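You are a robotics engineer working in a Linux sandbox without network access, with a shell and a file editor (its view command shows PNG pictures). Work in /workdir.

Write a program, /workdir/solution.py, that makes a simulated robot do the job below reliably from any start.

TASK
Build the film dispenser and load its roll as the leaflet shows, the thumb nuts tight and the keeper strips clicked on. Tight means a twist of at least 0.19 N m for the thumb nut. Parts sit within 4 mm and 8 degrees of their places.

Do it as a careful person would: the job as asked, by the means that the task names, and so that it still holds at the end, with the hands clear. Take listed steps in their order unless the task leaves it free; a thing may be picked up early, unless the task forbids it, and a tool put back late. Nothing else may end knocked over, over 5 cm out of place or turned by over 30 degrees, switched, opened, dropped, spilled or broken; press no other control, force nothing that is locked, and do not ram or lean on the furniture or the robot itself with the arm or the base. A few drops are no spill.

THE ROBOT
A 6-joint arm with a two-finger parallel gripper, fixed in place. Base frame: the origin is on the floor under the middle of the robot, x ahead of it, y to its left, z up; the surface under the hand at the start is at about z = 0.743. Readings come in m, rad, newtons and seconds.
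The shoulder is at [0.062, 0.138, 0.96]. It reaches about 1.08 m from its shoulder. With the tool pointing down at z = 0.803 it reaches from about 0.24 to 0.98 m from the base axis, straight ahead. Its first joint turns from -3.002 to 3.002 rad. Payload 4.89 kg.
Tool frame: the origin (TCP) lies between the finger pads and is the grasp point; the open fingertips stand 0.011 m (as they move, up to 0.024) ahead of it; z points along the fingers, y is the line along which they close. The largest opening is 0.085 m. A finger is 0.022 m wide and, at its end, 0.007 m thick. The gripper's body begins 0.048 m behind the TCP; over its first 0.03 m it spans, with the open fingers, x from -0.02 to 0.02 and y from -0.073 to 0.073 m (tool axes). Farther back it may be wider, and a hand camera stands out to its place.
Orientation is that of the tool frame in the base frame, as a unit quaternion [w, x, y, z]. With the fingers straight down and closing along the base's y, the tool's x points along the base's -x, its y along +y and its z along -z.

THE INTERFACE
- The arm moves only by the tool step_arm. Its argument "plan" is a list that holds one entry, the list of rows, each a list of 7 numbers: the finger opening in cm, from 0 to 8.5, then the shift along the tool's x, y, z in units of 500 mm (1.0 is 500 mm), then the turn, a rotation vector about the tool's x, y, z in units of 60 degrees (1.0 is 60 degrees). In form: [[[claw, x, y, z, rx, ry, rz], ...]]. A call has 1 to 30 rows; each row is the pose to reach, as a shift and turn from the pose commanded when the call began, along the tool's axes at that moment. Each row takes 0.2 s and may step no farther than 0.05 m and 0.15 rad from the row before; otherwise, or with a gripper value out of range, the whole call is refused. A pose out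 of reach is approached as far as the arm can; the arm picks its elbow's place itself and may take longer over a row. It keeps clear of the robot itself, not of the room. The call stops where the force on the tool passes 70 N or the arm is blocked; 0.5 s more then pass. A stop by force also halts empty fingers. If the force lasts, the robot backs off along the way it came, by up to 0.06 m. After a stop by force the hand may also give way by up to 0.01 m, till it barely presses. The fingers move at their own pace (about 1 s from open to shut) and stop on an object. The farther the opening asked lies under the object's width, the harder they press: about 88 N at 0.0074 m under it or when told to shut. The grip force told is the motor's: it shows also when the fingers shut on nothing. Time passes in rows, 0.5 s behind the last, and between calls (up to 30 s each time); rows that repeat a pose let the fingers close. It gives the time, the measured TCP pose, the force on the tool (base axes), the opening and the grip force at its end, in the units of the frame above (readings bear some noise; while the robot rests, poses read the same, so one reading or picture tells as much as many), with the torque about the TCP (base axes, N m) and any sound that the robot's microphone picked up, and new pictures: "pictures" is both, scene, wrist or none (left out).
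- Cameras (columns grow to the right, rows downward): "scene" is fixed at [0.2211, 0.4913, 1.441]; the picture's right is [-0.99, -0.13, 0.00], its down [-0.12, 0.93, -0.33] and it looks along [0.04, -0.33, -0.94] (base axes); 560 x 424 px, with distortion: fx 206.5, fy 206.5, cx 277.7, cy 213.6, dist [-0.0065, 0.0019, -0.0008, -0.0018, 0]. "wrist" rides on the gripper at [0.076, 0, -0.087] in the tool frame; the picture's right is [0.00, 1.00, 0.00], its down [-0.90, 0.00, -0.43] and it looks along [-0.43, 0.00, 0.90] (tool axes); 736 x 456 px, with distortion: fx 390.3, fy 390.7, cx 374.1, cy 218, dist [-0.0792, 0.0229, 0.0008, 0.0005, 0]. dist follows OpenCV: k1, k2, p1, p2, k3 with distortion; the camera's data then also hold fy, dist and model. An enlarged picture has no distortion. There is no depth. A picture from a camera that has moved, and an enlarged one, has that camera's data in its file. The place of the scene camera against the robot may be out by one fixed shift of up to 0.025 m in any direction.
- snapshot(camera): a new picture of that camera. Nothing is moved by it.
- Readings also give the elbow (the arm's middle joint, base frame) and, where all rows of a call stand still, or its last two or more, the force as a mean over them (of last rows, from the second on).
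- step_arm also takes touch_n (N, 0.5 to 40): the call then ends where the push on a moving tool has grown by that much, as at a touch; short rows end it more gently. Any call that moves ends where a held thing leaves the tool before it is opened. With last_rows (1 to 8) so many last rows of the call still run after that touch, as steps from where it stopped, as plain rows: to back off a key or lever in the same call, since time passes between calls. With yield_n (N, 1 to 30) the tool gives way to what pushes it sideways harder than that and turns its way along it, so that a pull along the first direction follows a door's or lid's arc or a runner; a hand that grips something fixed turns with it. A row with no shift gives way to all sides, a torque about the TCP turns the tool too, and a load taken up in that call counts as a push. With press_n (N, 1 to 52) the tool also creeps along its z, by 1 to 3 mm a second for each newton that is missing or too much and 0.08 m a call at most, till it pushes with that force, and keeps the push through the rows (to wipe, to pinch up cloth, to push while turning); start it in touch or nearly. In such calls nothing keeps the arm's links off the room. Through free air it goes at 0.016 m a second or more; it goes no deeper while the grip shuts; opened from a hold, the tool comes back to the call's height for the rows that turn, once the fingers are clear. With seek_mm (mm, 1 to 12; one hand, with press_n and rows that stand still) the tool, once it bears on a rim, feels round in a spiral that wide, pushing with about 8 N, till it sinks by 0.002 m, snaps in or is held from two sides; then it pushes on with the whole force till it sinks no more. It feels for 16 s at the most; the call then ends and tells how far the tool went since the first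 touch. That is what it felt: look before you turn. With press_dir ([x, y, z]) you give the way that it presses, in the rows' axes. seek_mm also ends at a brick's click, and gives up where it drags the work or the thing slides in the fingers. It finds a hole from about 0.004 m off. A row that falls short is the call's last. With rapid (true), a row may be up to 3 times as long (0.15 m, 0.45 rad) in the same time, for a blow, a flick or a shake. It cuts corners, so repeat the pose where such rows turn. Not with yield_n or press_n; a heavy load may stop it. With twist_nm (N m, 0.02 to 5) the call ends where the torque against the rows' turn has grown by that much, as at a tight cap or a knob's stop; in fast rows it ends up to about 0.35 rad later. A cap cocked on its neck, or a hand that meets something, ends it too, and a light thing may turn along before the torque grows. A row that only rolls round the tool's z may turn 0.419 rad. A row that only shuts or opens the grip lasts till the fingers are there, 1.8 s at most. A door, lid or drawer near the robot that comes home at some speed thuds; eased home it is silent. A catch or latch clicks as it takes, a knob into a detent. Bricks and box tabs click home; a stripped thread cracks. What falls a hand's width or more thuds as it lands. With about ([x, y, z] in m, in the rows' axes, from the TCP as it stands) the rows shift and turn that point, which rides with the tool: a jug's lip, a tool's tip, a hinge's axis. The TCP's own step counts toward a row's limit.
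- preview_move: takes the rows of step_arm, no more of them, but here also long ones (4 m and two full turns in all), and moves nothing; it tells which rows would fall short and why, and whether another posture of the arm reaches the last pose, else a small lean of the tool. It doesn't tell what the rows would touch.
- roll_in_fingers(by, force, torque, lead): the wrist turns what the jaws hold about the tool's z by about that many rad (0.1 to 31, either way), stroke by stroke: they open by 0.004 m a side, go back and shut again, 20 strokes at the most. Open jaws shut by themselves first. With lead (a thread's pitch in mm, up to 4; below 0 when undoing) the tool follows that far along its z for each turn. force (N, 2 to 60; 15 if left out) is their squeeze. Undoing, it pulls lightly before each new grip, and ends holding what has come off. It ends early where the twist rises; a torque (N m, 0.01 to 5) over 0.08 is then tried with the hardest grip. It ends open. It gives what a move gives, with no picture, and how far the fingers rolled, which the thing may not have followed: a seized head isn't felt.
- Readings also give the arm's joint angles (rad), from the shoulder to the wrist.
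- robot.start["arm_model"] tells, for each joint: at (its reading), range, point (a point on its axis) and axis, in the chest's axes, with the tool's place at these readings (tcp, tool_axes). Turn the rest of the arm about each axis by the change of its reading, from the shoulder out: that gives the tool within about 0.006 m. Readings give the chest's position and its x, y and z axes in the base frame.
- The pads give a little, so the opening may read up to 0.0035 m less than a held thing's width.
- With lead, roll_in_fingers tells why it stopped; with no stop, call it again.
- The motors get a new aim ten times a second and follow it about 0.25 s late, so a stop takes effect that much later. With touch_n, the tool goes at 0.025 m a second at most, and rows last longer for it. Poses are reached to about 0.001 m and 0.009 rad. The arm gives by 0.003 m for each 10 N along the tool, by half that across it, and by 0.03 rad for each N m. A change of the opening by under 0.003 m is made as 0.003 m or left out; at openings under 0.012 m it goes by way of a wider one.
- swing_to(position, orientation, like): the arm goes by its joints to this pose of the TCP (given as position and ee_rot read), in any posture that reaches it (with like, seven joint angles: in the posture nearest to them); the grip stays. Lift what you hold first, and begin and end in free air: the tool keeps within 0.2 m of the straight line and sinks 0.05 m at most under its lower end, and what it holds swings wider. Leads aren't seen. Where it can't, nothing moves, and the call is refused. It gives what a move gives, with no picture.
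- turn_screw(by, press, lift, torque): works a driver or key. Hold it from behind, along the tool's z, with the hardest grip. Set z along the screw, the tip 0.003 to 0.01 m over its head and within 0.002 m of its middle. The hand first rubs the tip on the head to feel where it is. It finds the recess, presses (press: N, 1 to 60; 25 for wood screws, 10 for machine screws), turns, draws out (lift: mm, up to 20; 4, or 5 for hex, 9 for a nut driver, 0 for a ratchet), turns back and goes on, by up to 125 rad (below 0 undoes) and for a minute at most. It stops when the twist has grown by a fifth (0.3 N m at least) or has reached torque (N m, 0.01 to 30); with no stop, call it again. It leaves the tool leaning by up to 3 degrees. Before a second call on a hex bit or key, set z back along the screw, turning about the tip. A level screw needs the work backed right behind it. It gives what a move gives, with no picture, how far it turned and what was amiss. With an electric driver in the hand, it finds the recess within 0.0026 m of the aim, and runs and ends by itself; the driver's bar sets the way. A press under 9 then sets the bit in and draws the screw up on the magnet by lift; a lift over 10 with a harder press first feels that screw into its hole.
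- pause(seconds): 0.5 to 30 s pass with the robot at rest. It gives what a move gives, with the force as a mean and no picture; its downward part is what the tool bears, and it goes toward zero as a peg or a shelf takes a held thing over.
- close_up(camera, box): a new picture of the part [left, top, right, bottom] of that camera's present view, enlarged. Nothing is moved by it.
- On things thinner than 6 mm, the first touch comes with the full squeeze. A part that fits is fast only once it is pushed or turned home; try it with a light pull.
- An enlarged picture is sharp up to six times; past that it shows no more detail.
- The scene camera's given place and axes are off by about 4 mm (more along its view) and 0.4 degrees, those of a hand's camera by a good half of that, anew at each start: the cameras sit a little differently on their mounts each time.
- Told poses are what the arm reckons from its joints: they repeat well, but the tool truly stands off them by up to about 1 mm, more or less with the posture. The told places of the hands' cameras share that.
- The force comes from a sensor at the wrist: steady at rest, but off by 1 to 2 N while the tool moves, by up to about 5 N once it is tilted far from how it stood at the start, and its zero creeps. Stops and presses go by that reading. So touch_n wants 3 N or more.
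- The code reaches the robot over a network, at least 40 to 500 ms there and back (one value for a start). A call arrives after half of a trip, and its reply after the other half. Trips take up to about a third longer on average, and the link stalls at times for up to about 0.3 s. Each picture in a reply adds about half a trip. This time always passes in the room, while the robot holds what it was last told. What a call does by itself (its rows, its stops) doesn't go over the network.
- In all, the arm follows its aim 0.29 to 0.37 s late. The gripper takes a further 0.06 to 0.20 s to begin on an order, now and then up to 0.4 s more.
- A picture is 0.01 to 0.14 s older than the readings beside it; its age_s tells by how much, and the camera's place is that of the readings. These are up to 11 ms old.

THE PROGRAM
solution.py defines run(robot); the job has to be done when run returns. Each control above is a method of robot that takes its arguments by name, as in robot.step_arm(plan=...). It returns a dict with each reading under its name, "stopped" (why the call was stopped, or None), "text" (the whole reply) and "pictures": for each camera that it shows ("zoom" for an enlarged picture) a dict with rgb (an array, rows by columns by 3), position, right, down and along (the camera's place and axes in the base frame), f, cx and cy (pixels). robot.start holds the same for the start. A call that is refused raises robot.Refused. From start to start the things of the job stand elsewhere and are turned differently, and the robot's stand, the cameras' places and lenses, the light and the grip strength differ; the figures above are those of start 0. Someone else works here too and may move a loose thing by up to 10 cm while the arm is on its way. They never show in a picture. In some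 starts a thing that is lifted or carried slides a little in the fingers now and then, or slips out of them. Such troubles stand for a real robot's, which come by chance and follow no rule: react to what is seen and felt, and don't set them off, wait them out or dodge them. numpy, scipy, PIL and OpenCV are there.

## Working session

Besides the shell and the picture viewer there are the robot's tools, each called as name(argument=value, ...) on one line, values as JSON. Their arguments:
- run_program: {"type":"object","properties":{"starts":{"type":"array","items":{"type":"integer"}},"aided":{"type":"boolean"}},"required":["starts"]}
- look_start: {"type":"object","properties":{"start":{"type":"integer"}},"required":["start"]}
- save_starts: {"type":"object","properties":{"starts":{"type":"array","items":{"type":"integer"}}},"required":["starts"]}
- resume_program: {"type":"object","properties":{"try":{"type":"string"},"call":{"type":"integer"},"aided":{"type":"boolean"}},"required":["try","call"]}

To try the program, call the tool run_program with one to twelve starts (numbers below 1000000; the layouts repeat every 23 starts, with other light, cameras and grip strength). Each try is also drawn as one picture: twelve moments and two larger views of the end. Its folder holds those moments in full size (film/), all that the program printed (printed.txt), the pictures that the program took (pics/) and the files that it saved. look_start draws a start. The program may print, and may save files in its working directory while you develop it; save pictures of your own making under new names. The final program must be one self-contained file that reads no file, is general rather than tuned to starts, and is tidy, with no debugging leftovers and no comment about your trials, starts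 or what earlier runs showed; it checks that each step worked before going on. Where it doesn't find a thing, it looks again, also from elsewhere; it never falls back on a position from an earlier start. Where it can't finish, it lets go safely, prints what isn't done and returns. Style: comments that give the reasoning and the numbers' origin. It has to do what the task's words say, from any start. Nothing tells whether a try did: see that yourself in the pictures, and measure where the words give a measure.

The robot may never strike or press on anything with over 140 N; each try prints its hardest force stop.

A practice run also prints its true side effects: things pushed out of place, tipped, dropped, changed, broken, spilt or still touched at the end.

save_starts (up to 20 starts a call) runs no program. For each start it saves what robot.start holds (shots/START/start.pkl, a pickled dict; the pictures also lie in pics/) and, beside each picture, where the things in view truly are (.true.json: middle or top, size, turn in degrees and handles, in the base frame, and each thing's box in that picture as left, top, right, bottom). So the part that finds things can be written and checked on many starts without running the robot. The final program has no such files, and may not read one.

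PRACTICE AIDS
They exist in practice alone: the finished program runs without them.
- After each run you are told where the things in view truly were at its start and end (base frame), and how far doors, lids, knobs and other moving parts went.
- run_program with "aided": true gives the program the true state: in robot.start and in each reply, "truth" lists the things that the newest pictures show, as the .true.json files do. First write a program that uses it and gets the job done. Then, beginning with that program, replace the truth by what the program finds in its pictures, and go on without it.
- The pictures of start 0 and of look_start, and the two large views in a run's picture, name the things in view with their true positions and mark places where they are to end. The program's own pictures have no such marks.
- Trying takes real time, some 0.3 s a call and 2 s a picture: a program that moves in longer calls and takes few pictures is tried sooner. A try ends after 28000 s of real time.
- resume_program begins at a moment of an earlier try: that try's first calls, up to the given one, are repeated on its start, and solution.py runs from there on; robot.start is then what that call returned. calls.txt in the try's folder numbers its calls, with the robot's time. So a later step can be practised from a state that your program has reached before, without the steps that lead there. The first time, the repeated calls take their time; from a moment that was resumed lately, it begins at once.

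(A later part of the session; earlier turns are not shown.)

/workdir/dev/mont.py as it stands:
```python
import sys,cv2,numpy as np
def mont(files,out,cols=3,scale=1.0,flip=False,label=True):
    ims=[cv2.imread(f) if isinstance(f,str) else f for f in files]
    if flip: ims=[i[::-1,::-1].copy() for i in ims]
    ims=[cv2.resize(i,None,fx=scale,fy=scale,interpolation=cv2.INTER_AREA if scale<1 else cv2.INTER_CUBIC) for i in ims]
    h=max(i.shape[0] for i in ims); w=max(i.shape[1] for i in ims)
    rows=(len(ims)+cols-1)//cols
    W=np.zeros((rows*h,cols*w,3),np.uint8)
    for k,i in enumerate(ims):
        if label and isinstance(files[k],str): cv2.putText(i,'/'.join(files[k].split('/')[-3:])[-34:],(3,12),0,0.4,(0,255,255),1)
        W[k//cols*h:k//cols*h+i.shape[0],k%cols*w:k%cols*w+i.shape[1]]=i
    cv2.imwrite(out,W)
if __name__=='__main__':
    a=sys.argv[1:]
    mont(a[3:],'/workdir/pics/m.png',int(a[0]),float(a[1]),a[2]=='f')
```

```bash
cd /workdir; cat src/60_eyes.py
```

```text
# --------------------------------------------------------------------------
# Looking. All of it is done with the wrist camera, whose mount is measured
# against the base.
# --------------------------------------------------------------------------

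class Eyes:
    # The fingers fill the picture's lower part, so things are put above its middle.
    AIM = unit([0, -0.17, 1])

    def __init__(self, robot, pilot):
        self.robot, self.pilot, self.arm, self.world = robot, pilot, pilot.arm, pilot.world
        self.mount = inverse(self.arm.pose) @ Picture(robot.start["pictures"]["wrist"]).told
        self.mount_error = np.eye(4)
        self.colours = self.bench = None
        self.tours, self.false_leads = 0, []

    def look(self, zoom=False):
        if zoom:
            rows, columns = np.shape(self.robot.start["pictures"]["wrist"]["rgb"])[:2]
            box = [int(0.135 * columns), 0, int(0.865 * columns), int(0.73 * rows)]
            data = self.robot.close_up(camera="wrist", box=box)["pictures"]["zoom"]
        else:
            data = self.robot.snapshot(camera="wrist")["pictures"]["wrist"]
        fingers = Body("hand", self.arm.pose, MM, hand_shape(int(round(self.arm.width / MM)), True))
        return Picture(data, self.mount_error, [fingers])

    def view(self, target, distance, roll=0.0, pointing=-UP, zoom=False):
        """A picture of target. The tool leans outward, or stays farther off, where it has to."""
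        arm = self.arm
        for farther, lean in itertools.product((0, 0.04, 0.08, 0.14, 0.2), np.arange(0, 0.9, 0.1)):
            along, place = unit(pointing + lean * arm.outward(target)), np.array(target, float)
            for _ in range(3):
                pose = arm.pose_with(place, along, roll)
                place += target - apply(pose @ self.mount, self.AIM * (distance + farther))
                place += max(0.0, 0.3 - arm.radius(place)) * arm.outward(place)
            if arm.reaches(pose, 0.01) and self.pilot.free(pose, 20 * MM, WIDE_OPEN):
                self.pilot.travel(pose, WIDE_OPEN)
                return self.look(zoom)
        raise Setback("no place to look from")

    # ---- The base ----

    def find_base(self):
        """Sweeps round the robot until a pale plate shows, and makes sure of it from above."""
        arm, height = self.arm, TABLE_GUESS + BASE.top * MM
        scales = np.geomspace(0.92, 1.24, 6) * MM
        ahead = bearing(arm.outward(arm.place))
        for radius, swing in itertools.product((0.65, 0.8, 0.5), (0, 30, -30, -60, 60, -90, 90)):
            target = arm.shoulder * (1, 1, 0) + radius * level(ahead + swing * DEG) + height * UP
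            for least in (0.55, 0.7, 0.7):
                picture = self.view(target, 0.46)
                score, base = spot_base(picture, target, scales)
                if score < least:
                    break
                if length(base.place - target) < 0.05:
                    fit = max((Fit(base.at(base.pose @ turn(z=angle)), [picture], (5 * MM, 5 * MM, 12 * MM, 0, 0, 0.03))
                               for angle in (0, np.pi)), key=lambda fit: fit.support)
                    if fit.support > 0.7:
                        self.world.base = fit.body
                        return picture
                target = np.array([*base.place[:2], height])
        raise Setback("the base was not found")

    def measure_base(self):
        """Measures the base and the camera's mount together, from views all round and a touch."""
        world, arm = self.world, self.arm
        pictures = [self.view(world.base.middle, distance, roll * DEG, unit(lean * arm.outward(world.base.place) - UP), True)
                    for distance, roll, lean in ((0.42, 0, 0), (0.3, 85, 0), (0.28, 155, 0), (0.22, 0, 0.25), (0.3, -85, 0))
                    if roll < 90 or arm.radius(world.base.place) < 0.8]
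        # The outline is the same either way round; the studs and the socket tell which it is.
        base = max((Fit(world.base.at(world.base.pose @ turn(z=angle)), pictures[:1], (3 * MM, 3 * MM, 5 * MM, 0, 0, 0.01))
                    for angle in (0, np.pi)), key=lambda fit: fit.support).body
        error, fits = self.mount_error, []
        for picture in pictures:
            fits.append(Fit(base, [Picture(picture.data, error, picture.hand)], (5 * MM, 5 * MM, 7 * MM, 0.006, 0.006, 0.01)))
            base, error = calibrate(base, error, fits)
        fits = [Fit(base, [Picture(picture.data, error, picture.hand)], (MM, MM, MM, 0.002, 0.002, 0.003))
                for picture in pictures]
        if any(fit.support < 0.6 or length(fit.change[:3]) > 2 * MM for fit in fits):
            raise Setback("the views of the base don't agree")
        world.base = base
        touched = self.feel(base.to_world((0, 0, BASE.top)))
        world.base, self.mount_error = calibrate(base, error, fits, touched)

    def feel(self, point):
        """The point, near this one, at which the shut fingertips meet something on their way down."""
        arm = self.arm
        above = arm.pose_with(point + (fingertip(0) + 15 * MM) * UP, -UP, 0)
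        self.pilot.travel(above, 0.0)
        arm.tare()
        felt = arm.move(raised(above, -30 * MM), speed=0.015, touch_n=4)
        if felt:
            arm.rows([arm.commanded] * 3, press_n=4)
        touched = arm.place - fingertip(0) * UP
        arm.move(above)
        if not felt:
            raise Setback("the base is not where it was seen")
        return touched

    def locate_base(self, picture, others=()):
        """Follows the base as it slides a little under the work. False if the picture doesn't bear it out."""
        world = self.world
        for spread in ((MM, MM, 0, 0, 0, 0.005), (6 * MM, 6 * MM, 0, 0, 0, 0.03)):
            fit = Fit(world.base, [picture], spread, others, riders=world.on_base())
            if fit.presence > 0.7:
                world.base = fit.body
                return True
        return False

    def find_base_again(self):
        """Finds the base, with all that is on it, after somebody has moved it."""
        world, old = self.world, self.world.base
        size = 2 * old.scale * np.array([BASE.half_length, BASE.half_width])
        for roll in (0, 1.2, -1.2):
            picture = self.view(old.middle, 0.55, roll)
            view = TopView(picture, old.to_world((0, 0, BASE.top)), 0.36, 4 * MM)
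            covered = (1 - self.colours.maps(picture)["table"]) * (1 - picture.silhouette([world.leaflet]))
            held = self.pilot.bodies(self.arm.pose)[2:]
            fits = []
            for _, place in view.patches(view.of(covered), size, 45, 0.3, 2):
                for angle in (0, np.pi):
                    base = old.at(raised(place, -BASE.top * old.scale) @ turn(z=angle))
                    fits.append(Fit(base, [picture], (12 * MM, 12 * MM, 0, 0, 0, 0.06), held,
                                    riders=[part.moved(base.pose) for part in world.fitted.values()]))
            fit = max(fits, key=lambda fit: fit.support, default=None)
            if fit and fit.presence > 0.7:
                world.base = fit.body
                return
        raise Setback("the base was not found again")

    # ---- The loose parts ----

    def set_up(self):
        """Finds the base, the leaflet and the parts."""
        world = self.world
        self.colours = Colours(self.find_base(), world.base)
        # The base stands about square to the bench, whose frame has y away from the robot.
        outward = bearing(self.arm.outward(world.base.place))
        outward += wrap(bearing(world.base.pose[:3, 1]) - outward, np.pi / 2)
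        self.bench, self.tours = shift(*world.base.place) @ turn(z=outward - np.pi / 2), 0
        pictures = list(self.tour())
        leaflet = spot_leaflet(pictures, self.colours, world.base, level(outward))
        if not leaflet:
            raise Setback("the leaflet was not found")
        world.leaflet = leaflet
        self.measure_base()
        pictures = [Picture(picture.data, self.mount_error, picture.hand) for picture in pictures]
        world.leaflet = spot_leaflet(pictures, self.colours, world.base, level(outward)) or leaflet
        world.outline = spot_table(pictures, self.colours, world.base.place)
        self.locate_rest(pictures, [self.take_stock(picture) for picture in pictures], world.base.place, 0.7)

    def tour(self):
        """Overlapping pictures of the whole bench. Each tour looks from other places than the last."""
        aside, back, roll = ((0, 0, 0), (0.18, -0.08, 0.6), (-0.18, 0.08, -0.6))[self.tours % 3]
        self.tours += 1
        for column, x in enumerate((-0.38, 0, 0.38)):
            for y in (-0.22, -0.06, 0.1, 0.26)[::(-1) ** column]:
                target = apply(self.bench, (x + aside, y + back, 0))
                # This roll lays the picture's long side along the bench.
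                square = wrap(bearing(self.arm.outward(target)) - bearing(self.bench[:3, 1])) - 0.25
                yield self.view(target, 0.48, square + roll)

    def take_stock(self, picture, radius=0.42):
        """Strikes out the parts that the picture shows to be gone and enters those that it shows."""
        world, maps = self.world, loose_maps(picture, self.colours, self.world)
        for part in list(world.loose):
            top = part.skin[part.skin[:, 2] >= part.middle[2]]
            if picture.shows(top, world.fixed()).mean() > 0.8 and cover(picture, maps, part) < 0.35:
                del world.loose[part]
        centre = picture.on_level(picture.to_pixels(self.AIM), world.table)
        for quality, part in sorted(spot_parts(picture, maps, centre, radius, world), key=lambda entry: -entry[0]):
            if world.inside_edge(part.middle) > -0.05 and (quality > SURE or not any(
                    same_place(part, other) for other in self.false_leads if other.kind == part.kind)):
                world.add(part, quality)
        return maps

    def search(self, kind, near):
        """Looks round near, then over the base and then the whole bench, till all parts of this kind are found."""
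        world = self.world
        places = [np.array([*point[:2], world.table]) for point in (near, world.base.place)]
        views = (self.view(place, 0.4, roll) for place in places for roll in (0, 1.5, -1.5))
        for picture in itertools.chain(views, self.tour()):
            self.take_stock(picture)
            if world.all_found(kind):
                break

    def two_views(self, part):
        """Pictures of a part from either side of its length, which together tell its height."""
        arm = self.arm
        long = length((part.bounds[1] - part.bounds[0])[:2])
        outward = arm.outward(part.middle)
        across = part.level_frame[:3, 1] if part.kind not in ROUND else np.cross(UP, outward)
        across *= 1 if across @ outward >= 0 else -1
        first = self.view(part.middle, 0.21 + 0.5 * long, 0, unit(-UP - 0.3 * across))
        return [first, self.view(part.middle, 0.21 + 0.5 * long, 0, unit(arm.pose[:3, 2] + 0.57 * across))]

    def inspect(self, guess):
        """The part's exact pose; what lies round it is entered too."""
        world = self.world
        pictures = self.two_views(guess)
        maps = [self.take_stock(picture, 0.22) for picture in pictures]
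        near = [part for part in world.loose if part.kind == guess.kind and length(part.middle - guess.middle) < 0.03]
        guess = min(near, key=lambda part: length(part.middle - guess.middle), default=guess)
        world.loose.pop(guess, None)
        fit = fit_closely(guess, pictures, maps, world)
        if fit.presence < 0.6 or min(cover(*view, fit.body) for view in zip(pictures, maps)) < 0.4:
            self.false_leads.append(guess)
            raise Lost(f"the {guess.kind} is not where it seemed to be", guess)
        world.add(fit.body, 1.0)
        self.locate_rest(pictures, maps, fit.body.middle, 0.16)
        return fit.body

    def locate_rest(self, pictures, maps, centre, radius):
        """Renews what is known of the rest within radius of centre."""
        world = self.world
        points = [spot_wood(*view, centre, radius, world) for view in zip(pictures, maps)]
        if world.rest:
            points.append(world.rest.skin[length((world.rest.skin - centre)[:, :2]) > radius])
        world.rest = Cloud(np.vstack(points)) if sum(map(len, points)) else None

    def last_look(self, part):
        """The part as seen from just above it; somebody may have moved it while the arm was on its way."""
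        world, picture = self.world, self.look()
        maps = loose_maps(picture, self.colours, world)
        fit = Fit(part, with_maps([picture], [maps], part.kind), (MM, MM, 0, 0, 0, 0.01 * (part.kind not in ROUND)),
                  world.fixed(), part.level_frame)
        if fit.presence < 0.5:
            del world.loose[part]
            raise Lost(f"the {part.kind} has been moved", part)
        return fit.body

    def locate_held(self, picture):
        """Measures the held part, which may have slid or turned between the pads, and returns it."""
        arm, world = self.arm, self.world
        part, pads = world.held.moved(arm.pose), arm.pose @ shift(z=fingertip(arm.width) - 6 * MM)
        still = Fit(part, [picture], (MM, 0.6 * MM, 0.6 * MM, 0.004, 0.008, 0.006), frame=pads)
        slid = Fit(part, [picture], (6 * MM, 0.6 * MM, 4 * MM, 0.01, 0.12, 0.01), frame=pads)
        fit = slid if slid.support > still.support + 0.08 else still
        if part.kind in RODS:
            fit = fit_ends(fit.body, [picture])
        if fit.presence < 0.58:
            raise Setback(f"the {part.kind} has shifted in the fingers")
        world.held = in_hand(part.at(fit.body.pose), arm.pose)
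        return world.held.moved(arm.pose)

    def locate_seat(self, step, picture, held):
        """The step's seat, measured on the very part that takes it: the cheeks have play on their studs."""
        world, seat = self.world, step.seat(self.world.base)
        if step.kind in RODS:
            return seat
        bodies = [world.base, *world.on_base()]
        cheeks = [body for body in bodies if body.kind == "cheek" and step.kind == "keeper"]
        taker = min(cheeks, key=lambda cheek: length(cheek.place - seat.place), default=world.base)
        others = [held, *(body for body in bodies if body is not taker)]
        fit = Fit(taker, [picture], (0.5 * MM, 0.5 * MM, 0, 0, 0, 0.004), others, seat.pose)
        return seat.at(seat.pose @ nudge(fit.change))

    def views_along_slots(self, target, distance):
        """Pictures of the base from its left, its right and above; the first two show the floors of the slots."""
        along = make_pose(target, self.world.base.pose[:3, :3]) @ turn(x=np.pi)
        roll = wrap(self.arm.roll_of(along), np.pi)
        for roll in (roll, roll - np.copysign(np.pi, roll), 0):
            picture = self.view(target, distance, np.clip(roll, -2.7, 2.7))
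            if not self.locate_base(picture):
                self.find_base_again()
                raise Setback("the base has been moved")
            yield picture

    def sees_fitted(self, step, picture):
        """Whether the picture shows the step's part in its seat, or None if that is hidden."""
        world, seat = self.world, step.seat(self.world.base)
        others = [world.base, *(part.moved(world.base.pose) for name, part in world.fitted.items() if name != step.name)]
        fit = Fit(seat, [picture], (MM, 0 if step.kind == "bar" else MM, 0.5 * MM, 0.005, 0.005, 0.005), others)
        if fit.share_seen < 0.3:
            return None
        if step.kind == "bar":
            # A bar's dark flank may not show against the shade under it, but a slot without a pin shows blue.
            x = (BAR.half_body + BAR.half_length) / 2
            pins = seat.to_world([[(side * x, y, BAR.pin_radius) for y in (0, -1.5, 1.5)] for side in (-1, 1)])
            empty = sample(self.colours.maps(picture)["cheek"], picture.project(pins)).min(1) > 0.9
            return fit.presence > 0.3 and not empty.any() if picture.shows(pins[:, 0], others).all() else None
        part = fit_ends(fit.body, [picture], others).body if step.kind in RODS else fit.body
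        return fit.presence > 0.55 and step.holds(world.base, part)
```

```bash
cd /workdir; cat dev/hook.py; cat dev/t8.py; cat dev/lib.py; cat dev/ed.py; for s in 9 20 24 26 28 40; do echo == $s; cat runs/030_start$s/printed.txt | grep -v ': done' | cut -c1-200 | head -20; done
```

```text
# ---------------- dev hooks ----------------
import time,pickle,traceback,sys
np.set_printoptions(suppress=True,precision=1,linewidth=250)
_LOG=open('log.txt','w'); _T0=time.time(); _S=SimpleNamespace(n=0,clock=0,truth=None,pics=0,b=None)
def _log(*a): print(f'[{_S.n} {_S.clock:.0f}s]',*a,file=_LOG,flush=True)
_STD=('clock','position','ee_rot','force','moment','width','gripper_force','joint angles','elbow','chest position','chest axes','mean force',"joints allow a turn about the tool's z of")
_NAME={'base':'dispenser base','cheek':'side cheek','nut':'thumb nut','keeper':'keeper strip','post':'dish post','dish':'cup dish','roller':'cradle roller','bar':'guide bar','roll':'narrow film roll'}
class _Robot:
    def __init__(s,r): s.r=r; s.start=r.start; s.Refused=r.Refused
    def __getattr__(s,k):
        def f(**kw):
            _S.n+=1; r=getattr(s.r,k)(**kw); _S.clock=r.get('clock',_S.clock)
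            if k in('snapshot','close_up'): _S.truth=r.get('truth'); return r
            extra=[l[:110] for l in r['text'].split('\n') if l.split(':')[0] not in _STD and l.strip()]
            opts={a:b for a,b in kw.items() if a not in('plan','press_dir')}
            if extra or opts: _log('  ',k,opts,np.array(r['position'])*1000,'F',np.array(r['force']),'Mz',r['moment'][2],'w',r['width'],r['gripper_force'],extra)
            return r
        return f
def _err(b):
    T=[t for t in _S.truth or [] if t['name']==_NAME.get(b.kind)]
    if not T: return ''
    c=b.to_world(np.mean([np.vstack(skins_of(b.shape)).min(0),np.vstack(skins_of(b.shape)).max(0)],0))
    t=min(T,key=lambda t:length(c-t['centre'])); return f"err {(c-t['centre'])*1000} tilt {t['tilt']}"
_Fit=Fit.__init__
def _fit(s,body,pictures,spread,*a,**k):
    _Fit(s,body,pictures,spread,*a,**k)
    fr=sys._getframe(1)
    while fr.f_code.co_name.startswith('<'): fr=fr.f_back
    who=fr.f_code.co_name
    if who in('fit_lying','fit_ends'): return
    _log('  fit',who,body.kind,'%.2f/%.2f'%(s.support,s.presence),'n',sum(len(p.points) for p in s.probes),s.change*1000,_err(s.body),'pic',[getattr(p,'no',0) for p in pictures][:2])
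    for p in s.probes:
        if hasattr(p.picture,'no'):
            im=_S.ims.setdefault(p.picture.no,p.picture.rgb[:,:,2::-1].astype(np.uint8).copy())
            for q,o in zip(p.pixels,p.matches(1.5)[0]): cv2.circle(im,tuple(int(round(v*16)) for v in q),12,(0,255,0) if o else (0,0,255),-1,cv2.LINE_AA,4)
            cv2.imwrite(f'o{p.picture.no:04d}.jpg',im)
    for k in list(_S.ims)[:-3]: del _S.ims[k]
_S.ims={}
Fit.__init__=_fit
def _wrap(cls,name,show):
    f=getattr(cls,name)
    def g(s,*a,**k):
        t=time.process_time(); r=f(s,*a,**k); show(s,a,r,time.process_time()-t); return r
    setattr(cls,name,g)
def _looked(s,a,r,t):
    r.no=_S.n; d={k:v for k,v in r.data.items() if k!='rgb'}; w=s.world
    pack=lambda b:b and (b.kind,b.pose,b.scale)
    _S.shots[r.no]=dict(data=d,tool=s.arm.pose,width=s.arm.width,C=s.mount_error,truth=_S.truth,base=pack(w.base),held=pack(w.held),fitted={k:pack(v) for k,v in w.fitted.items()},loose=[(pack(b),q) for b,q in w.loose.items()],leaflet=(w.leaflet.pose,w.leaflet.scale,w.leaflet.shape.boxes),colours=s.colours and vars(s.colours),bench=s.bench,held_width=s.arm.held_width,opening=s.arm.opening)
_S.shots={}
_wrap(Eyes,'look',_looked)
_wrap(Planner,'grip',lambda s,a,r,t:_log(' grip',a[0].kind,a[0].middle*1000,'r %.2f'%s.arm.radius(a[0].middle),r and 'cost %.1f fits %d lean %.0f roll %.1f open+%.0f'%(r.cost,r.fits,np.arccos(min(1,-r.pose[2,2]))/DEG,s.arm.roll_of(r.pose),(r.opening-r.width)*1000),'t %.1f'%t))
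_wrap(Builder,'lower',lambda s,a,r,t:_log(' lower short %.1f'%(r*1000)))
_wrap(Eyes,'set_up',lambda s,a,r,t:_log('SETUP scale %.4f'%(s.world.base.scale*1000),s.world.base.place*1000,' '.join(sorted(b.kind+('' if upright(b) else 'L')+'%.0f'%(100*q) for b,q in s.world.loose.items())),'cpu %.0f'%t))
_wrap(Eyes,'feel',lambda s,a,r,t:_log(' feel %.1f'%((r[2]-a[0][2])*1000)))
_wrap(Eyes,'sees_fitted',lambda s,a,r,t:_log(' sees',a[0].name,r))
_fe=fit_ends
def fit_ends(rod,*a):
    f=_fe(rod,*a); _log('  ends',rod.kind,'%.2f/%.2f'%(f.support,f.presence),f.count,'%.1f'%(length(f.body.place-rod.place)*1000),_err(f.body)); return f
_print=print
def print(*a,**k):
    if 'file' not in k:
        _log('PRINT',*a)
        if str(a[0]).endswith(': done'): return
    _print(*a,**k)
_run=run
def run(robot):
    try: _run(_Robot(robot))
    except Exception: _log(traceback.format_exc()); _print(traceback.format_exc()[-600:])
    pickle.dump(_S.shots,open('shots.pkl','wb'))
    _print('calls',_S.n,'clock',_S.clock,'wall %.0f cpu %.0f'%(time.time()-_T0,time.process_time()))
exec(open('/workdir/dev/lib.py').read())
import re
for run in sys.argv[1:]:
    log=open(f'/workdir/runs/{run}/log.txt').read(); out=[]
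    for kind,n in list(dict.fromkeys(re.findall(r'sees_fitted (roller|bar) .*pic \[(\d+)\]',log)))[:4]:
        n=int(n); B=state(run,n); p=shot(run,n); step=[s for s in STEPS if s.name==list(B.world.fitted)[-1]][0]; seat=step.seat(B.world.base); rod=RODS[kind]
        m=B.eyes.colours.maps(p)["cheek"]
        def pv(seat,rod):
            pins=seat.to_world([(side*(rod.half_body+rod.half_length)/2,0,rod.pin_radius) for side in(-1,1)])
            return ','.join('%.1f'%v if s else '-' for v,s in zip(sample(m,p.project(pins)[None])[0],p.shows(pins,[b for b in B.world.on_base() if b.kind=='cheek'])))
        nxt=STEPS[STEPS.index(step)+1]
        out.append(f"{kind[:3]} {str(B.eyes.sees_fitted(step,p))[0]}{str(B.eyes.sees_fitted(nxt,p))[0].lower()}")
    print(run[4:],'; '.join(out))
import itertools,functools,cv2,numpy as np,pickle,glob,sys,time
from types import SimpleNamespace
from scipy.spatial.transform import Rotation
import copy
from scipy.spatial import cKDTree
from scipy.optimize import least_squares
sys.path.insert(0,'/workdir/dev')
from mont import mont
np.set_printoptions(suppress=True,precision=3,linewidth=200)
PIXEL_ORIGIN=0.5
for f in sorted(glob.glob('/workdir/src/*.py')): exec(compile(open(f).read(),f,'exec'))
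def overlay(probes,pic=None,k=1):
    pic=pic or probes[0].picture
    im=cv2.resize(pic.rgb[:,:,::-1],None,fx=k,fy=k,interpolation=cv2.INTER_CUBIC)
    for p in probes:
        ok,off=p.matches(1.5)
        for q,o in zip(p.pixels,ok): cv2.circle(im,tuple(int(round(v*16)) for v in (q+.5)*k-.5),14,(0,255,0) if o else (0,0,255),-1,cv2.LINE_AA,4)
    return im
load=lambda f:pickle.load(open(f,'rb'))
MOUNT=make_pose([0.0770,-0.0003,-0.0862],np.column_stack([[0,1,0],[-0.9027,0,-0.4302],[-0.4302,0,0.9027]]))
def finger_shape(w):
    s=Shape(); s.boxes=hand_shape(w).boxes[:10]; return s
def wpic(f,C=np.eye(4),w=85):
    d=load(f); p=Picture(d,C); p.hand=[Body('hand',p.told@inverse(MOUNT),MM,finger_shape(w))]; p.data=d; return p

def log_of(st):
    L=load(glob.glob(f'/workdir/runs/02[45]_start{st}/log.pkl')[0]); out=[]
    for tag,d,pose,T in L:
        if tag!='touch': d=dict(d); d['rgb']=cv2.imdecode(d['rgb'],1)
        out.append((tag,d,pose,T))
    return out
STARTS=[115,116,117,119,120,121,123,124,125,128,130,134,136,137]
NAME={'base':'dispenser base','cheek':'side cheek','nut':'thumb nut','keeper':'keeper strip','post':'dish post','dish':'cup dish','roller':'cradle roller','bar':'guide bar','roll':'narrow film roll'}
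KIND={v:k for k,v in NAME.items()}
def true_body(kind,t,S):
    z=t['centre'][2] if kind in RODS else t['foot_top_z'][0]
    return Body(kind,shift(*t['centre'][:2],z)@turn(z=(t['yaw']-(90 if kind in('cheek','keeper') else 0))*DEG),S)
def P(l,C=np.eye(4)): return Picture(l[1],C,[Body('hand',l[2],MM,hand_shape(85,True))])
def world_of(st):
    L=log_of(st); bp,S,C=load('/workdir/dev/cal.pkl')[st]; T={}
    for l in L:
        if l[0]!='touch':
            for t in l[3] or []:
                if t['name'] in KIND and t['name']!='dispenser base': T[t['name'],round(t['centre'][0],2),round(t['centre'][1],2)]=t
    parts=[]
    for t in T.values():
        b=true_body(KIND[t['name']],t,S); b.truth=t
        if not any(o.kind==b.kind and length(o.place-b.place)<0.008 for o in parts): parts.append(b)
    return L,Body('base',bp,S),C,parts


def fake(st): return SimpleNamespace(start=load(f'/workdir/shots/{st%23}/start.pkl'),Refused=KeyError)
@functools.lru_cache(None)
def shots(run): return load(f'/workdir/runs/{run}/shots.pkl')
def shot(run,n,C=None):
    s=shots(run)[n]; d=dict(s['data']); d['rgb']=cv2.imread(sorted(glob.glob(f'/workdir/runs/{run}/pics/*.png'),key=lambda f:int(f.split('/')[-1].split('_')[0]))[list(shots(run)).index(n)-len(shots(run))])[:,:,::-1].copy()
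    return Picture(d,s['C'] if C is None else C,[Body('hand',s['tool'],MM,hand_shape(int(round(s['width']/MM)),True))])
def state(run,n):
    """builder as it was at picture n"""
    s=shots(run)[n]; B=Builder(fake(int(run.split('start')[1]))); w=B.world; un=lambda t:t and Body(*t)
    w.base=un(s['base']); w.held=un(s['held']); w.fitted={k:un(v) for k,v in s['fitted'].items()}; w.loose={un(b):q for b,q in s['loose']}
    sh=Shape(); sh.boxes=s['leaflet'][2]; w.leaflet=Body('leaflet',*s['leaflet'][:2],sh)
    if s['colours']: B.eyes.colours=Colours.__new__(Colours); vars(B.eyes.colours).update(s['colours'])
    B.eyes.bench=s['bench']; B.eyes.mount_error=s['C']; B.arm.pose=B.arm.commanded=s['tool']; B.arm.width=s['width']; return B
def truths(run,n,kind=None):
    s=shots(run)[n]; return [t for t in s['truth'] or [] if kind is None or t['name']==NAME[kind]]
def sub(f,a,b):
    f='/workdir/src/'+[g for g in __import__('os').listdir('/workdir/src') if g.startswith(str(f))][0] if isinstance(f,int) else f
    s=open(f).read(); assert s.count(a)==1,(f,s.count(a),a); open(f,'w').write(s.replace(a,b))
def between(f,a,b,new):
    """replace from the start of a up to the start of b (b=None: to the end)"""
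    f='/workdir/src/'+[g for g in __import__('os').listdir('/workdir/src') if g.startswith(str(f))][0] if isinstance(f,int) else f
    s=open(f).read(); assert s.count(a)==1,(f,s.count(a),a); i=s.index(a); j=len(s) if b is None else s.index(b,i+1)
    open(f,'w').write(s[:i]+new+s[j:])
== 9
right cheek: the cheek has been moved
front roller: the roller slipped out of the fingers
front roller: the roller slipped out of the fingers
front roller: it doesn't seem to be in its place
front roller: the roller is not where it seemed to be
front roller: no roller was found
front roller: the roller is not where it seemed to be
front roller: no roller was found
front roller: the roller is not where it seemed to be
front roller: no roller was found
front roller: the roller is not where it seemed to be
front roller: no roller was found
front roller: the roller is not where it seemed to be
front roller: giving up
Not done: front roller
calls 1304 clock 2363.8 wall 3044 cpu 785
== 20
rear roller: it doesn't seem to be in its place
rear roller: the roller is not where it seemed to be
rear roller: no roller was found
rear roller: no roller was found
rear roller: the roller is not where it seemed to be
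rear roller: no roller was found
rear roller: the roller is not where it seemed to be
rear roller: no roller was found
rear roller: the roller is not where it seemed to be
rear roller: no roller was found
rear roller: giving up
Not done: rear roller
calls 1276 clock 2649.2 wall 2807 cpu 628
== 24
rear roller: it doesn't seem to be in its place
rear roller: the roller is not where it seemed to be
rear roller: no roller was found
rear roller: the roller is not where it seemed to be
rear roller: no roller was found
rear roller: the roller is not where it seemed to be
rear roller: no roller was found
rear roller: the roller is not where it seemed to be
rear roller: no roller was found
rear roller: the roller is not where it seemed to be
rear roller: giving up
Not done: rear roller
calls 1267 clock 2751.7 wall 3043 cpu 732
== 26
rear roller: it doesn't seem to be in its place
rear roller: the roller is not where it seemed to be
rear roller: no roller was found
rear roller: the roller is not where it seemed to be
rear roller: no roller was found
rear roller: the roller is not where it seemed to be
rear roller: no roller was found
rear roller: the roller is not where it seemed to be
rear roller: no roller was found
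rear roller: the roller is not where it seemed to be
rear roller: giving up
Not done: rear roller
calls 1316 clock 2339.6 wall 2895 cpu 722
== 28
rear left nut: the nut slipped out of the fingers
rear right nut: the nut has been moved
post: the post slipped out of the fingers
rear roller: it doesn't seem to be in its place
rear roller: the roller is not where it seemed to be
rear roller: no roller was found
rear roller: the roller is not where it seemed to be
rear roller: the roller is not where it seemed to be
rear roller: no roller was found
rear roller: the roller is not where it seemed to be
rear roller: the roller is not where it seemed to be
rear roller: no roller was found
rear roller: the roller is not where it seemed to be
rear roller: giving up
Not done: rear roller
calls 1268 clock 2530.5 wall 3000 cpu 718
== 40
right cheek: the cheek slipped out of the fingers
rear roller: it doesn't seem to be in its place
rear roller: the roller is not where it seemed to be
rear roller: no roller was found
rear roller: the roller is not where it seemed to be
rear roller: no roller was found
rear roller: the roller is not where it seemed to be
rear roller: no roller was found
rear roller: the roller is not where it seemed to be
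rear roller: the roller is not where it seemed to be
rear roller: no roller was found
rear roller: giving up
Not done: rear roller
calls 1324 clock 2894.5 wall 3143 cpu 767
```

```bash
cd /workdir; cat src/00_head.py src/10_geometry.py src/30_parts.py src/40_camera.py
```

```text
"""Builds the film dispenser as its leaflet shows and loads the roll."""

import collections
import copy
import functools
import itertools
from types import SimpleNamespace

import cv2
import numpy as np
from numpy.linalg import inv as inverse
from scipy.optimize import least_squares
from scipy.spatial import cKDTree
from scipy.spatial.transform import Rotation

PIXEL_ORIGIN = 0.5


# --------------------------------------------------------------------------
# Geometry. A pose is a 4 x 4 matrix in the robot's base frame, in metres.
# --------------------------------------------------------------------------

MM = 0.001
DEG = np.pi / 180
UP = np.array([0.0, 0.0, 1.0])


def make_pose(place=(0, 0, 0), axes=None):
    pose = np.eye(4)
    pose[:3, 3] = place
    if axes is not None:
        pose[:3, :3] = axes
    return pose


def shift(x=0.0, y=0.0, z=0.0):
    return make_pose((x, y, z))


def turn(x=0.0, y=0.0, z=0.0):
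    return make_pose(axes=cv2.Rodrigues(np.array([x, y, z], float))[0])


def nudge(change):
    """The pose of a change given as three shifts and a rotation vector."""
    return shift(*change[:3]) @ turn(*change[3:6])


def apply(pose, points):
    return np.asarray(points, float) @ pose[:3, :3].T + pose[:3, 3]


def rotation_vector(pose):
    return Rotation.from_matrix(pose[:3, :3]).as_rotvec()


def length(vector):
    return np.linalg.norm(vector, axis=-1)


def unit(vector):
    vector = np.asarray(vector, float)
    return vector / (length(vector)[..., None] + 1e-12)


def wrap(angle, period=2 * np.pi):
    return (angle + period / 2) % period - period / 2


def bearing(vector):
    return np.arctan2(vector[1], vector[0])


def level(angle):
    """The level unit vector with this bearing."""
    return np.array([np.cos(angle), np.sin(angle), 0.0])


def turn_onto(start, goal):
    """The least rotation that takes one direction to another."""
    axis = np.cross(start, goal)
    return turn(*unit(axis) * np.arctan2(length(axis), np.dot(start, goal)))


def turned_about(pose, point, rotation):
    return shift(*point) @ rotation @ shift(*-np.asarray(point)) @ pose


def raised(pose, by):
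    return shift(z=by) @ pose


# --------------------------------------------------------------------------
# The kit. Its parts keep their proportions, so the figures below, measured in
# close-ups, are millimetres for a base 300 mm long; the program measures the
# base and scales them. Each part's origin is in the middle of its underside,
# z up, but a rod (roller, bar, roll) has it in its centre. Long parts lie along x.
# --------------------------------------------------------------------------

# The plate stands on feet; y points to the rear, where the cheeks go.
BASE = SimpleNamespace(half_length=149.85, half_width=103.9, underside=4.1, top=9.8, stud_x=126.6,
                       stud_row=36.7, stud_radius=2.85, stud_top=30.0, socket_y=-68.45,
                       socket_radius=13.95, socket_bore=8.8, socket_top=21.7)
# The wall stands on the foot's edge at -y. Each slot has a place along x and a floor.
CHEEK = SimpleNamespace(half_length=61.7, half_width=29.93, foot=4.2, wall=7.42, top=42.8, hole_x=31.75,
                        hole_y=14.05, hole_radius=3.43, roller_slot=19.65, roller_floor=20.2,
                        bar_slot=49.6, bar_floor=25.8, half_slot=4.3, chamfer=2.2)
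NUT = SimpleNamespace(radius=11.8, top=16.7, collar_radius=7.5, collar=5.4, bore=3.2)
ROLLER = SimpleNamespace(radius=11.1, half_body=81.1, chamfer=1.1, pin_radius=3.8, half_length=90.6)
BAR = SimpleNamespace(radius=6.05, half_body=81.1, chamfer=1.3, pin_radius=3.8, half_length=90.6)
# The film roll's "pins" are the ends of its card core.
ROLL = SimpleNamespace(radius=21.0, half_body=73.7, chamfer=0.5, pin_radius=17.85, half_length=75.95)
# A keeper has a pocket underneath that takes the top of a cheek's wall.
KEEPER = SimpleNamespace(half_length=65.05, half_width=6.55, top=11.9, pocket=3.7)
POST = SimpleNamespace(radius=8.4, shoulder=29.6, pin_radius=4.75, top=35.5)
DISH = SimpleNamespace(radius=35.55, inner=32.75, top=22.1, floor=5.4, hole=5.2)
RODS = {"roller": ROLLER, "bar": BAR, "roll": ROLL}

ROUND = ("nut", "post", "dish")
GREY_KINDS = ("nut", "bar", "keeper", "roll")


def stud_places():
    """The studs' feet on the base: rear left, rear right, front left, front right."""
    return [np.array([side * BASE.stud_x, BASE.stud_row + row * CHEEK.hole_x, BASE.top])
            for row in (1, -1) for side in (-1, 1)]


def base_shape():
    shape, x, y = Shape(), BASE.half_length, BASE.half_width
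    shape.box((-x, -y, BASE.underside), (x, y, BASE.top))
    shape.frame(-x, x, -y, y, BASE.top)
    shape.frame(-x, x, -y, y, BASE.underside)
    for foot in stud_places():
        shape.tube(foot, 2, BASE.stud_radius, BASE.stud_top - BASE.top - 1)
        shape.ring((*foot[:2], BASE.stud_top), 2, BASE.stud_radius - 1)
    shape.tube((0, BASE.socket_y, BASE.top), 2, BASE.socket_radius, BASE.socket_top - BASE.top, BASE.socket_bore)
    shape.ring((0, BASE.socket_y, BASE.socket_top), 2, BASE.socket_radius)
    return shape


def cheek_shape():
    shape, c = Shape(), CHEEK
    x, y, face = c.half_length, c.half_width, c.wall - c.half_width
    shape.box((-x, -y, 0), (x, y, c.foot))
    shape.frame(-x, x, face, y, c.foot)
    shape.frame(-x, x, -y, y, 0)
    slots = [(-c.bar_slot, c.bar_floor), (-c.roller_slot, c.roller_floor),
             (c.roller_slot, c.roller_floor), (c.bar_slot, c.bar_floor)]
    outline, left = [(-x, c.foot)], -x
    for middle, floor in [*slots, (x + c.half_slot, c.foot)]:
        right = middle - c.half_slot
        shape.box((left, -y, 0), (right, face, c.top - c.chamfer))
        shape.box((left + c.chamfer, -y, 0), (right - c.chamfer, face, c.top))
        outline += [(left, c.top - c.chamfer), (left + c.chamfer, c.top), (right - c.chamfer, c.top),
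                    (right, c.top - c.chamfer), (right, floor)]
        left = middle + c.half_slot
        if left < x:
            shape.box((right - 1, -y, 0), (left + 1, face, floor))
            outline.append((left, floor))
    for side in (-y, face):
        shape.line(*[(along, side, up) for along, up in outline])
    for side in (-1, 1):
        shape.ring((side * c.hole_x, c.hole_y, c.foot), 2, c.hole_radius)
    return shape


def nut_shape():
    shape = Shape()
    shape.tube((0, 0, NUT.collar), 2, NUT.radius, NUT.top - NUT.collar, NUT.bore)
    shape.tube((0, 0, 0), 2, NUT.collar_radius, NUT.collar, NUT.bore)
    for height, radius in ((NUT.top, NUT.radius), (NUT.top, NUT.bore), (NUT.collar, NUT.radius),
                           (0, NUT.collar_radius), (0, NUT.bore)):
        shape.ring((0, 0, height), 2, radius)
    return shape


def rod_shape(rod, ends_only=False):
    shape, straight = Shape(), rod.half_body - rod.chamfer
    shape.tube((-straight, 0, 0), 0, rod.radius, 2 * straight)
    if ends_only:
        shape.flanks = [(np.array([x, 0, 0]), 0, rod.radius, 8) for x in (-straight, straight - 8)]
    for side in (-1, 1):
        shape.tube((min(side * rod.half_body, side * rod.half_length), 0, 0), 0, rod.pin_radius,
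                   rod.half_length - rod.half_body)
        shape.ring((side * rod.half_body, 0, 0), 0, rod.radius - rod.chamfer)
        shape.ring((side * rod.half_length, 0, 0), 0, rod.pin_radius - 0.5)
    return shape


def keeper_shape():
    shape, x, y = Shape(), KEEPER.half_length, KEEPER.half_width
    shape.box((-x, -y, 0), (x, y, KEEPER.top))
    for height in (0, KEEPER.top):
        shape.frame(-x, x, -y, y, height)
    for corner in ((x, y), (x, -y), (-x, y), (-x, -y)):
        shape.line((*corner, 0), (*corner, KEEPER.top))
    x, y = CHEEK.half_length + 0.4, CHEEK.wall / 2 + 0.4
    shape.frame(-x, x, -y, y, 0)
    return shape


def post_shape():
    shape = Shape()
    shape.tube((0, 0, 0), 2, POST.radius, POST.shoulder)
    shape.tube((0, 0, POST.shoulder), 2, POST.pin_radius, POST.top - POST.shoulder - 1.5)
    for height, radius in ((0, POST.radius), (POST.shoulder, POST.radius), (POST.top, POST.pin_radius - 1.2)):
        shape.ring((0, 0, height), 2, radius)
    return shape


def dish_shape():
    shape = Shape()
    shape.tube((0, 0, 0), 2, DISH.radius, DISH.top, DISH.inner)
    shape.tubes.append((np.zeros(3), 2, DISH.radius, DISH.floor, DISH.hole))
    for height, radius in ((0, DISH.radius), (DISH.top, DISH.radius), (DISH.top, DISH.inner),
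                           (DISH.floor, DISH.inner), (DISH.floor, DISH.hole), (0, DISH.hole)):
        shape.ring((0, 0, height), 2, radius)
    return shape


def kit_shapes():
    return {"base": base_shape(), "cheek": cheek_shape(), "nut": nut_shape(), "keeper": keeper_shape(),
            "post": post_shape(), "dish": dish_shape(), **{kind: rod_shape(rod) for kind, rod in RODS.items()}}


SHAPES = kit_shapes()
ROD_ENDS = {kind: rod_shape(rod, ends_only=True) for kind, rod in RODS.items()}

# The ways a part can come to lie, the right way up first. A cheek that has fallen on its face
# rests on the edges of its foot and its wall.
TENT = np.pi + np.arctan2(CHEEK.top - CHEEK.foot, 2 * CHEEK.half_width - CHEEK.wall)
LIES = {"cheek": [turn(), turn(x=np.pi / 2), turn(x=TENT)], "post": [turn(), turn(y=np.pi / 2)],
        **dict.fromkeys(("nut", "keeper", "dish"), [turn(), turn(x=np.pi / 2), turn(x=np.pi)]),
        **dict.fromkeys(RODS, [turn()])}


def lying(kind, lie, scale):
    """The part lying that way on the plane z = 0, its middle over the origin."""
    body = Body(kind, lie, scale)
    return body.at(shift(*-body.middle[:2], -body.bounds[0][2]) @ lie)


def upright(part):
    return part.kind in RODS or part.pose[2, 2] > 0.9


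class Step(collections.namedtuple("Step", "name kind place angle")):
    """A part's place on the base, in the kit's millimetres, and its turn there."""

    def seat(self, base):
        return Body(self.kind, base.pose @ shift(*np.array(self.place) * base.scale) @ turn(z=self.angle), base.scale)

    def holds(self, base, part):
        """Whether the part is in its seat, well within the task's 4 mm and 8 degrees. A nut may still be up on its stud."""
        error = inverse(self.seat(base).pose) @ part.pose
        axes = (0,) if self.kind in RODS else (2,) if self.kind in ROUND else (0, 2)
        return (length(error[:2, 3]) < 3 * MM and -3 * MM < error[2, 3] < (10 if self.kind == "nut" else 3) * MM
                and upright(part) and all(abs(error[k, k]) > np.cos(5 * DEG) for k in axes))


def leaflet_steps():
    """The leaflet's steps in their order."""
    sides, rows = (("left", -1), ("right", 1)), (("rear", 1), ("front", -1))
    top, row = BASE.top, BASE.stud_row
    cheek_x = BASE.stud_x - CHEEK.hole_y
    wall_x = cheek_x - CHEEK.half_width + CHEEK.wall / 2
    roller_z, bar_z = top + CHEEK.roller_floor + ROLLER.pin_radius, top + CHEEK.bar_floor + BAR.pin_radius
    roll_z = roller_z + np.sqrt((ROLL.radius + ROLLER.radius) ** 2 - CHEEK.roller_slot ** 2)
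    return [
        *(Step(f"{side} cheek", "cheek", (x * cheek_x, row, top), -x * np.pi / 2) for side, x in sides),
        *(Step(f"{end} {side} nut", "nut", (x * BASE.stud_x, row + y * CHEEK.hole_x, top + CHEEK.foot), 0)
          for side, x in sides for end, y in rows),
        *(Step(f"{end} roller", "roller", (0, row + y * CHEEK.roller_slot, roller_z), 0) for end, y in rows),
        *(Step(f"{end} bar", "bar", (0, row + y * CHEEK.bar_slot, bar_z), 0) for end, y in rows),
        *(Step(f"{side} keeper", "keeper", (x * wall_x, row, top + CHEEK.top - KEEPER.pocket), np.pi / 2)
          for side, x in sides),
        Step("film roll", "roll", (0, row, roll_z), 0),
        Step("post", "post", (0, BASE.socket_y, top), 0),
        Step("dish", "dish", (0, BASE.socket_y, top + POST.shoulder), 0)]


STEPS = leaflet_steps()


def fingertip(opening):
    """How far the fingertips stand ahead of the TCP.

    The fingers swing on 57.5 mm links, from 11 mm ahead when open to 24 mm when shut."""
    return np.sqrt(0.0575 ** 2 - (opening / 2 - 0.0055) ** 2) - 0.033


@functools.lru_cache(maxsize=None)
def hand_shape(opening_mm, fingers_only=False):
    """The hand in the tool frame, in millimetres: pads, fingers, links, body and both cameras."""
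    shape, pad, tip = Shape(), opening_mm / 2, fingertip(opening_mm * MM) / MM
    for side in (-1, 1):
        shape.box((-11, side * pad, tip - 38), (11, side * (pad + 7.5), tip))
        shape.box((-8, side * pad, tip - 38), (8, side * (pad + 11), tip - 4))
        shape.box((-8, side * pad, tip - 38), (8, side * (pad + 14), tip - 9))
        shape.box((-14, side * (pad + 1), tip - 55), (14, side * (pad + 22), tip - 34))
        shape.box((-20, side * (pad + 1), -75), (20, side * (pad + 33), tip - 41))
    if not fingers_only:
        shape.box((-20, -62, -110), (20, 62, -48))
        shape.tube((0, 0, -300), 2, 45, 235)
        shape.box((0, -20, -125), (102, 20, -80))
        shape.box((-90, -22, -135), (0, 22, -80))
    return shape


# --------------------------------------------------------------------------
# Pictures, and fitting a body's edges to them.
# --------------------------------------------------------------------------

class Picture:
    """A picture with its camera. mount_error corrects the told camera pose."""

    def __init__(self, data, mount_error=np.eye(4), hand=()):
        self.data, self.rgb = data, np.asarray(data["rgb"])
        axes = np.column_stack([data["right"], data["down"], data["along"]])
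        self.told = make_pose(data["position"], Rotation.from_matrix(axes).as_matrix())
        self.pose = self.told @ mount_error
        self.focal = np.array([data["f"], data.get("fy", data["f"])], float)
        self.centre = np.array([data["cx"], data["cy"]], float) - PIXEL_ORIGIN
        self.dist = np.array(data.get("dist", np.zeros(5)), float)
        self.size = np.array(self.rgb.shape[1::-1])
        self.hand = list(hand)
        self._slopes = {}

    def showing(self, *layers):
        """The same view with these layers for its colours."""
        twin = copy.copy(self)
        twin.rgb, twin._slopes = np.dstack(layers), {}
        return twin

    @property
    def eye(self):
        return self.pose[:3, 3]

    def to_pixels(self, in_camera):
        depth = np.maximum(in_camera[..., 2], 1e-3)
        # Far outside the picture the distortion polynomial means nothing.
        x, y = np.clip(in_camera[..., 0] / depth, -2, 2), np.clip(in_camera[..., 1] / depth, -2, 2)
        k1, k2, p1, p2, k3 = self.dist
        r2 = x * x + y * y
        gain = 1 + r2 * (k1 + r2 * (k2 + r2 * k3))
        bent = np.stack([x * gain + 2 * p1 * x * y + p2 * (r2 + 2 * x * x),
                         y * gain + 2 * p2 * x * y + p1 * (r2 + 2 * y * y)], -1)
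        return bent * self.focal + self.centre

    def project(self, points):
        return self.to_pixels(apply(inverse(self.pose), points))

    def rays(self, pixels):
        pixels = np.asarray(pixels, float)
        bent = ((pixels - self.centre) / self.focal).reshape(-1, 1, 2)
        flat = cv2.undistortPoints(bent, np.eye(3), self.dist).reshape(pixels.shape)
        return np.concatenate([flat, np.ones_like(flat[..., :1])], -1) @ self.pose[:3, :3].T

    def on_level(self, pixels, height):
        rays = self.rays(pixels)
        return self.eye + rays * (height - self.eye[2]) / np.minimum(rays[..., 2:], -1e-3)

    def contains(self, pixels, border=0):
        return ((pixels >= border) & (pixels <= self.size - 1 - border)).all(-1)

    def shows(self, points, others=(), border=4):
        """Which points are in the picture and not behind the hand or the other bodies."""
        seen = self.contains(self.project(points), border)
        for body in [*self.hand, *others]:
            if seen.any():
                seen[seen] = ~body.shape.hides(body.to_own(points[seen]), body.to_own(self.eye), 0.8)
        return seen

    def silhouette(self, bodies, grown=0):
        """The pixels that these bodies cover, grown by so many pixels."""
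        mask = np.zeros(self.rgb.shape[:2], np.uint8)
        for body in bodies:
            for skin in skins_of(body.shape):
                in_camera = apply(inverse(self.pose), body.to_world(skin))
                pixels = self.to_pixels(in_camera[in_camera[:, 2] > 0.01]).round().astype(np.int32)
                if len(pixels):
                    cv2.fillConvexPoly(mask, cv2.convexHull(pixels), 1)
        return cv2.dilate(mask, disc(grown))

    def hand_mask(self):
        return self.silhouette(self.hand, 4)

    def slopes(self, shrink):
        """Colour gradients of the picture, shrunk that many times, and the size of their grain.

        They are taken of the logarithm, so that an edge counts alike in light and in shade."""
        if shrink not in self._slopes:
            image = np.log(self.rgb.astype(np.float32) + 25)
            image = cv2.GaussianBlur(image, (0, 0), 0.7 * shrink)[::shrink, ::shrink]
            across, down = (cv2.Scharr(image, -1, *order, scale=1 / 32) for order in ((1, 0), (0, 1)))
            self._slopes[shrink] = across, down, float(np.median(length(across[::3, ::3])))
        return self._slopes[shrink]


def disc(radius):
    return cv2.getStructuringElement(cv2.MORPH_ELLIPSE, (2 * int(radius) + 1,) * 2)


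def sample(image, pixels):
    return cv2.remap(image, pixels.astype(np.float32), None, cv2.INTER_LINEAR, borderMode=cv2.BORDER_REPLICATE)


class EdgeProbe:
    """A body's visible edge points in one picture, with the picture's edges beside each.

    offsets (pixels along the normal) and strengths (0 to 1) list the likeliest edges per point;
    rates tells how each point moves along its normal as the body shifts and turns in frame."""

    def __init__(self, body, frame, picture, others, shrink, reach):
        self.picture, self.shrink = picture, shrink
        self.pixel = max(body.distance(picture.eye), 0.08) / picture.focal[0]
        eye = body.to_own(picture.eye)
        points, directions = body.shape.edge_points(eye, min(5 * self.pixel / body.scale * np.sqrt(shrink), 4.0))
        keep = ~body.shape.hides(points, eye, -0.15)
        facing = keep.sum()
        keep[keep] = picture.shows(body.to_world(points[keep]), others, 3 * shrink)
        self.share_seen = keep.sum() / max(facing, 1)
        self.points = points[keep]
        self.pixels = picture.project(body.to_world(self.points))
        tangents = unit(picture.project(body.to_world(self.points + 0.1 * directions[keep])) - self.pixels)
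        self.normals = tangents[:, ::-1] * (1, -1)
        in_frame = apply(inverse(frame), body.to_world(self.points))
        moved = [picture.project(apply(frame @ nudge(1e-5 * change), in_frame)) for change in np.eye(6)]
        self.rates = np.column_stack([((m - self.pixels) * self.normals).sum(1) / 1e-5 for m in moved])
        self.offsets = self.strengths = np.zeros((0, 6))
        if keep.any():
            self._find_edges(tangents, shrink, reach)

    def _find_edges(self, tangents, shrink, reach):
        across, down, grain = self.picture.slopes(shrink)
        line = self.pixels[:, None] / shrink + np.arange(-reach, reach + 1)[:, None] * self.normals[:, None]
        gx, gy = (np.mean([sample(slope, line + side * tangents[:, None]) for side in (-1.5, 0, 1.5)], 0)
                  for slope in (across, down))
        nx, ny = self.normals[:, 0, None, None], self.normals[:, 1, None, None]
        steep, askew = length(gx * nx + gy * ny), length(gx * ny - gy * nx)
        before, peak, after = steep[:, :-2], steep[:, 1:-1], steep[:, 2:]
        clear = np.maximum(peak - 2 * askew[:, 1:-1] - grain, 0)
        strength = clear / (clear + 0.02) * ((peak > before) & (peak >= after))
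        offset = np.arange(1 - reach, reach) + 0.5 * (after - before) / np.maximum(2 * peak - before - after, 1e-6)
        best = np.argsort(-strength, 1)[:, :6]
        self.strengths = np.take_along_axis(strength, best, 1)
        self.offsets = np.take_along_axis(offset, best, 1) * shrink * (self.strengths > 0)

    def matches(self, within):
        """The points that have an edge within so many pixels, and that edge's offset."""
        near = self.strengths * (np.abs(self.offsets) < within)
        best = near.argmax(1)[:, None]
        return np.take_along_axis(near, best, 1)[:, 0] > 0.2, np.take_along_axis(self.offsets, best, 1)[:, 0]


class Fit:
    """The pose near body.pose at which the body's edges lie best on those of the pictures.

    spread gives the doubt about that pose along and about the axes of frame, by default the
    body's own (m, rad; 0 holds it fixed). Many trial poses are weighed on shrunk pictures, so
    that a neighbouring edge can't trap the search, and the best is refined on ever finer ones.
    The riders move with the body and lend it their edges; the others only hide edges.
    support is the share of the visible edge points that end right on an edge; it tells which of
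    two fits is better. presence counts those that end near one; it tells whether the body is there."""

    def __init__(self, body, pictures, spread, others=(), frame=None, riders=()):
        spread, frame = np.asarray(spread, float), body.pose if frame is None else frame

        def probe(motion, shrinks, reach):
            group = [member.moved(motion) for member in (body, *riders)]
            return [EdgeProbe(member, frame, picture, [*others, *(b for b in group if b is not member)], shrink, reach)
                    for member in group for picture, shrink in zip(pictures, shrinks)]

        motion, total, whole = np.eye(4), np.zeros(6), np.ones(len(pictures), int)
        moves = [length(p.rates * spread) for p in probe(motion, whole, 4)]
        doubt = np.array([np.percentile(np.concatenate([[1.0], *moves[k::len(pictures)]]), 80)
                          for k in range(len(pictures))])
        # The search covers 2.5 times the doubt in at most 24 pixels of the shrunk picture.
        shrinks = 2 ** np.clip(np.ceil(np.log2(np.maximum(doubt, 0.1) * 2.5 / 24)), 0, 3).astype(int)
        reach = int(np.clip(max(doubt / shrinks) * 2.5, 6, 24))
        for stage in range(int(np.log2(shrinks.max())) + 3):
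            probes = probe(motion, shrinks, reach)
            if sum(len(p.points) for p in probes) < 8:
                break
            total += self._best_step(probes, spread, total, reach, search=stage == 0)
            motion = frame @ nudge(total * spread) @ inverse(frame)
            shrinks, reach = np.maximum(shrinks // (2 if stage else 1), 1), 6
        self.body, self.change, self.probes = body.moved(motion), total * spread, probe(motion, whole, 6)
        # Edges are rounded by some tenths of a millimetre, which shows in enlarged pictures.
        found = [np.concatenate([p.matches(max(pixels, slack / p.pixel))[0] for p in self.probes])
                 for pixels, slack in ((1.2, 0.35 * MM), (2.5, 1.2 * MM))]
        self.support, self.presence = np.mean(found, 1) if len(found[0]) >= 8 else (0.0, 0.0)
        self.count = len(found[0])
        self.share_seen = max(p.share_seen for p in self.probes[:len(pictures)])

    @staticmethod
    def _best_step(probes, spread, so_far, reach, search):
        """The change of pose, in units of spread, that the probes' edges favour."""
        rates = np.vstack([p.rates / p.shrink for p in probes]) * spread
        offsets = np.vstack([p.offsets / p.shrink for p in probes]).astype(np.float32)
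        strengths = np.vstack([p.strengths for p in probes]).astype(np.float32)
        if search:
            thin = slice(None, None, len(rates) // 300 + 1)
            rates, offsets, strengths = rates[thin], offsets[thin], strengths[thin]
        # Neighbouring points err alike, so all of them count as 60 independent ones at most.
        weight, no_edge = min(1.0, 60 / len(rates)), 0.15

        def weigh(steps, blur):
            miss = offsets - (steps @ rates.T).astype(np.float32)[..., None]
            pull = strengths * np.exp(-0.5 * (miss / np.float32(blur)) ** 2)
            likelihood = pull.sum(-1) + no_edge
            merit = weight * np.log(pull.max(-1) + no_edge).sum(-1) - 0.5 * ((steps + so_far) ** 2).sum(-1)
            return merit, pull / likelihood[..., None]

        steps, blurs = np.zeros((1, 6)), [2.0, 1.5, 1.0, 1.0, 0.8, 0.8]
        if search:
            trials = np.random.default_rng(0).normal(size=(1200, 6)) * (spread > 0)
            blurs = np.geomspace(max(reach / 7, 1.5), 0.9, 8)
            steps = np.vstack([steps, trials[np.argsort(-weigh(trials, blurs[0])[0])[:40]]])
        for blur in blurs:
            share = weigh(steps, blur)[1] * weight / blur ** 2
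            stiffness = (rates.T * share.sum(-1)[:, None]) @ rates + np.eye(6)
            steps = np.linalg.solve(stiffness, ((share * offsets).sum(-1) @ rates - so_far)[..., None])[..., 0]
        return steps[weigh(steps, blurs[-1])[0].argmax()]
```

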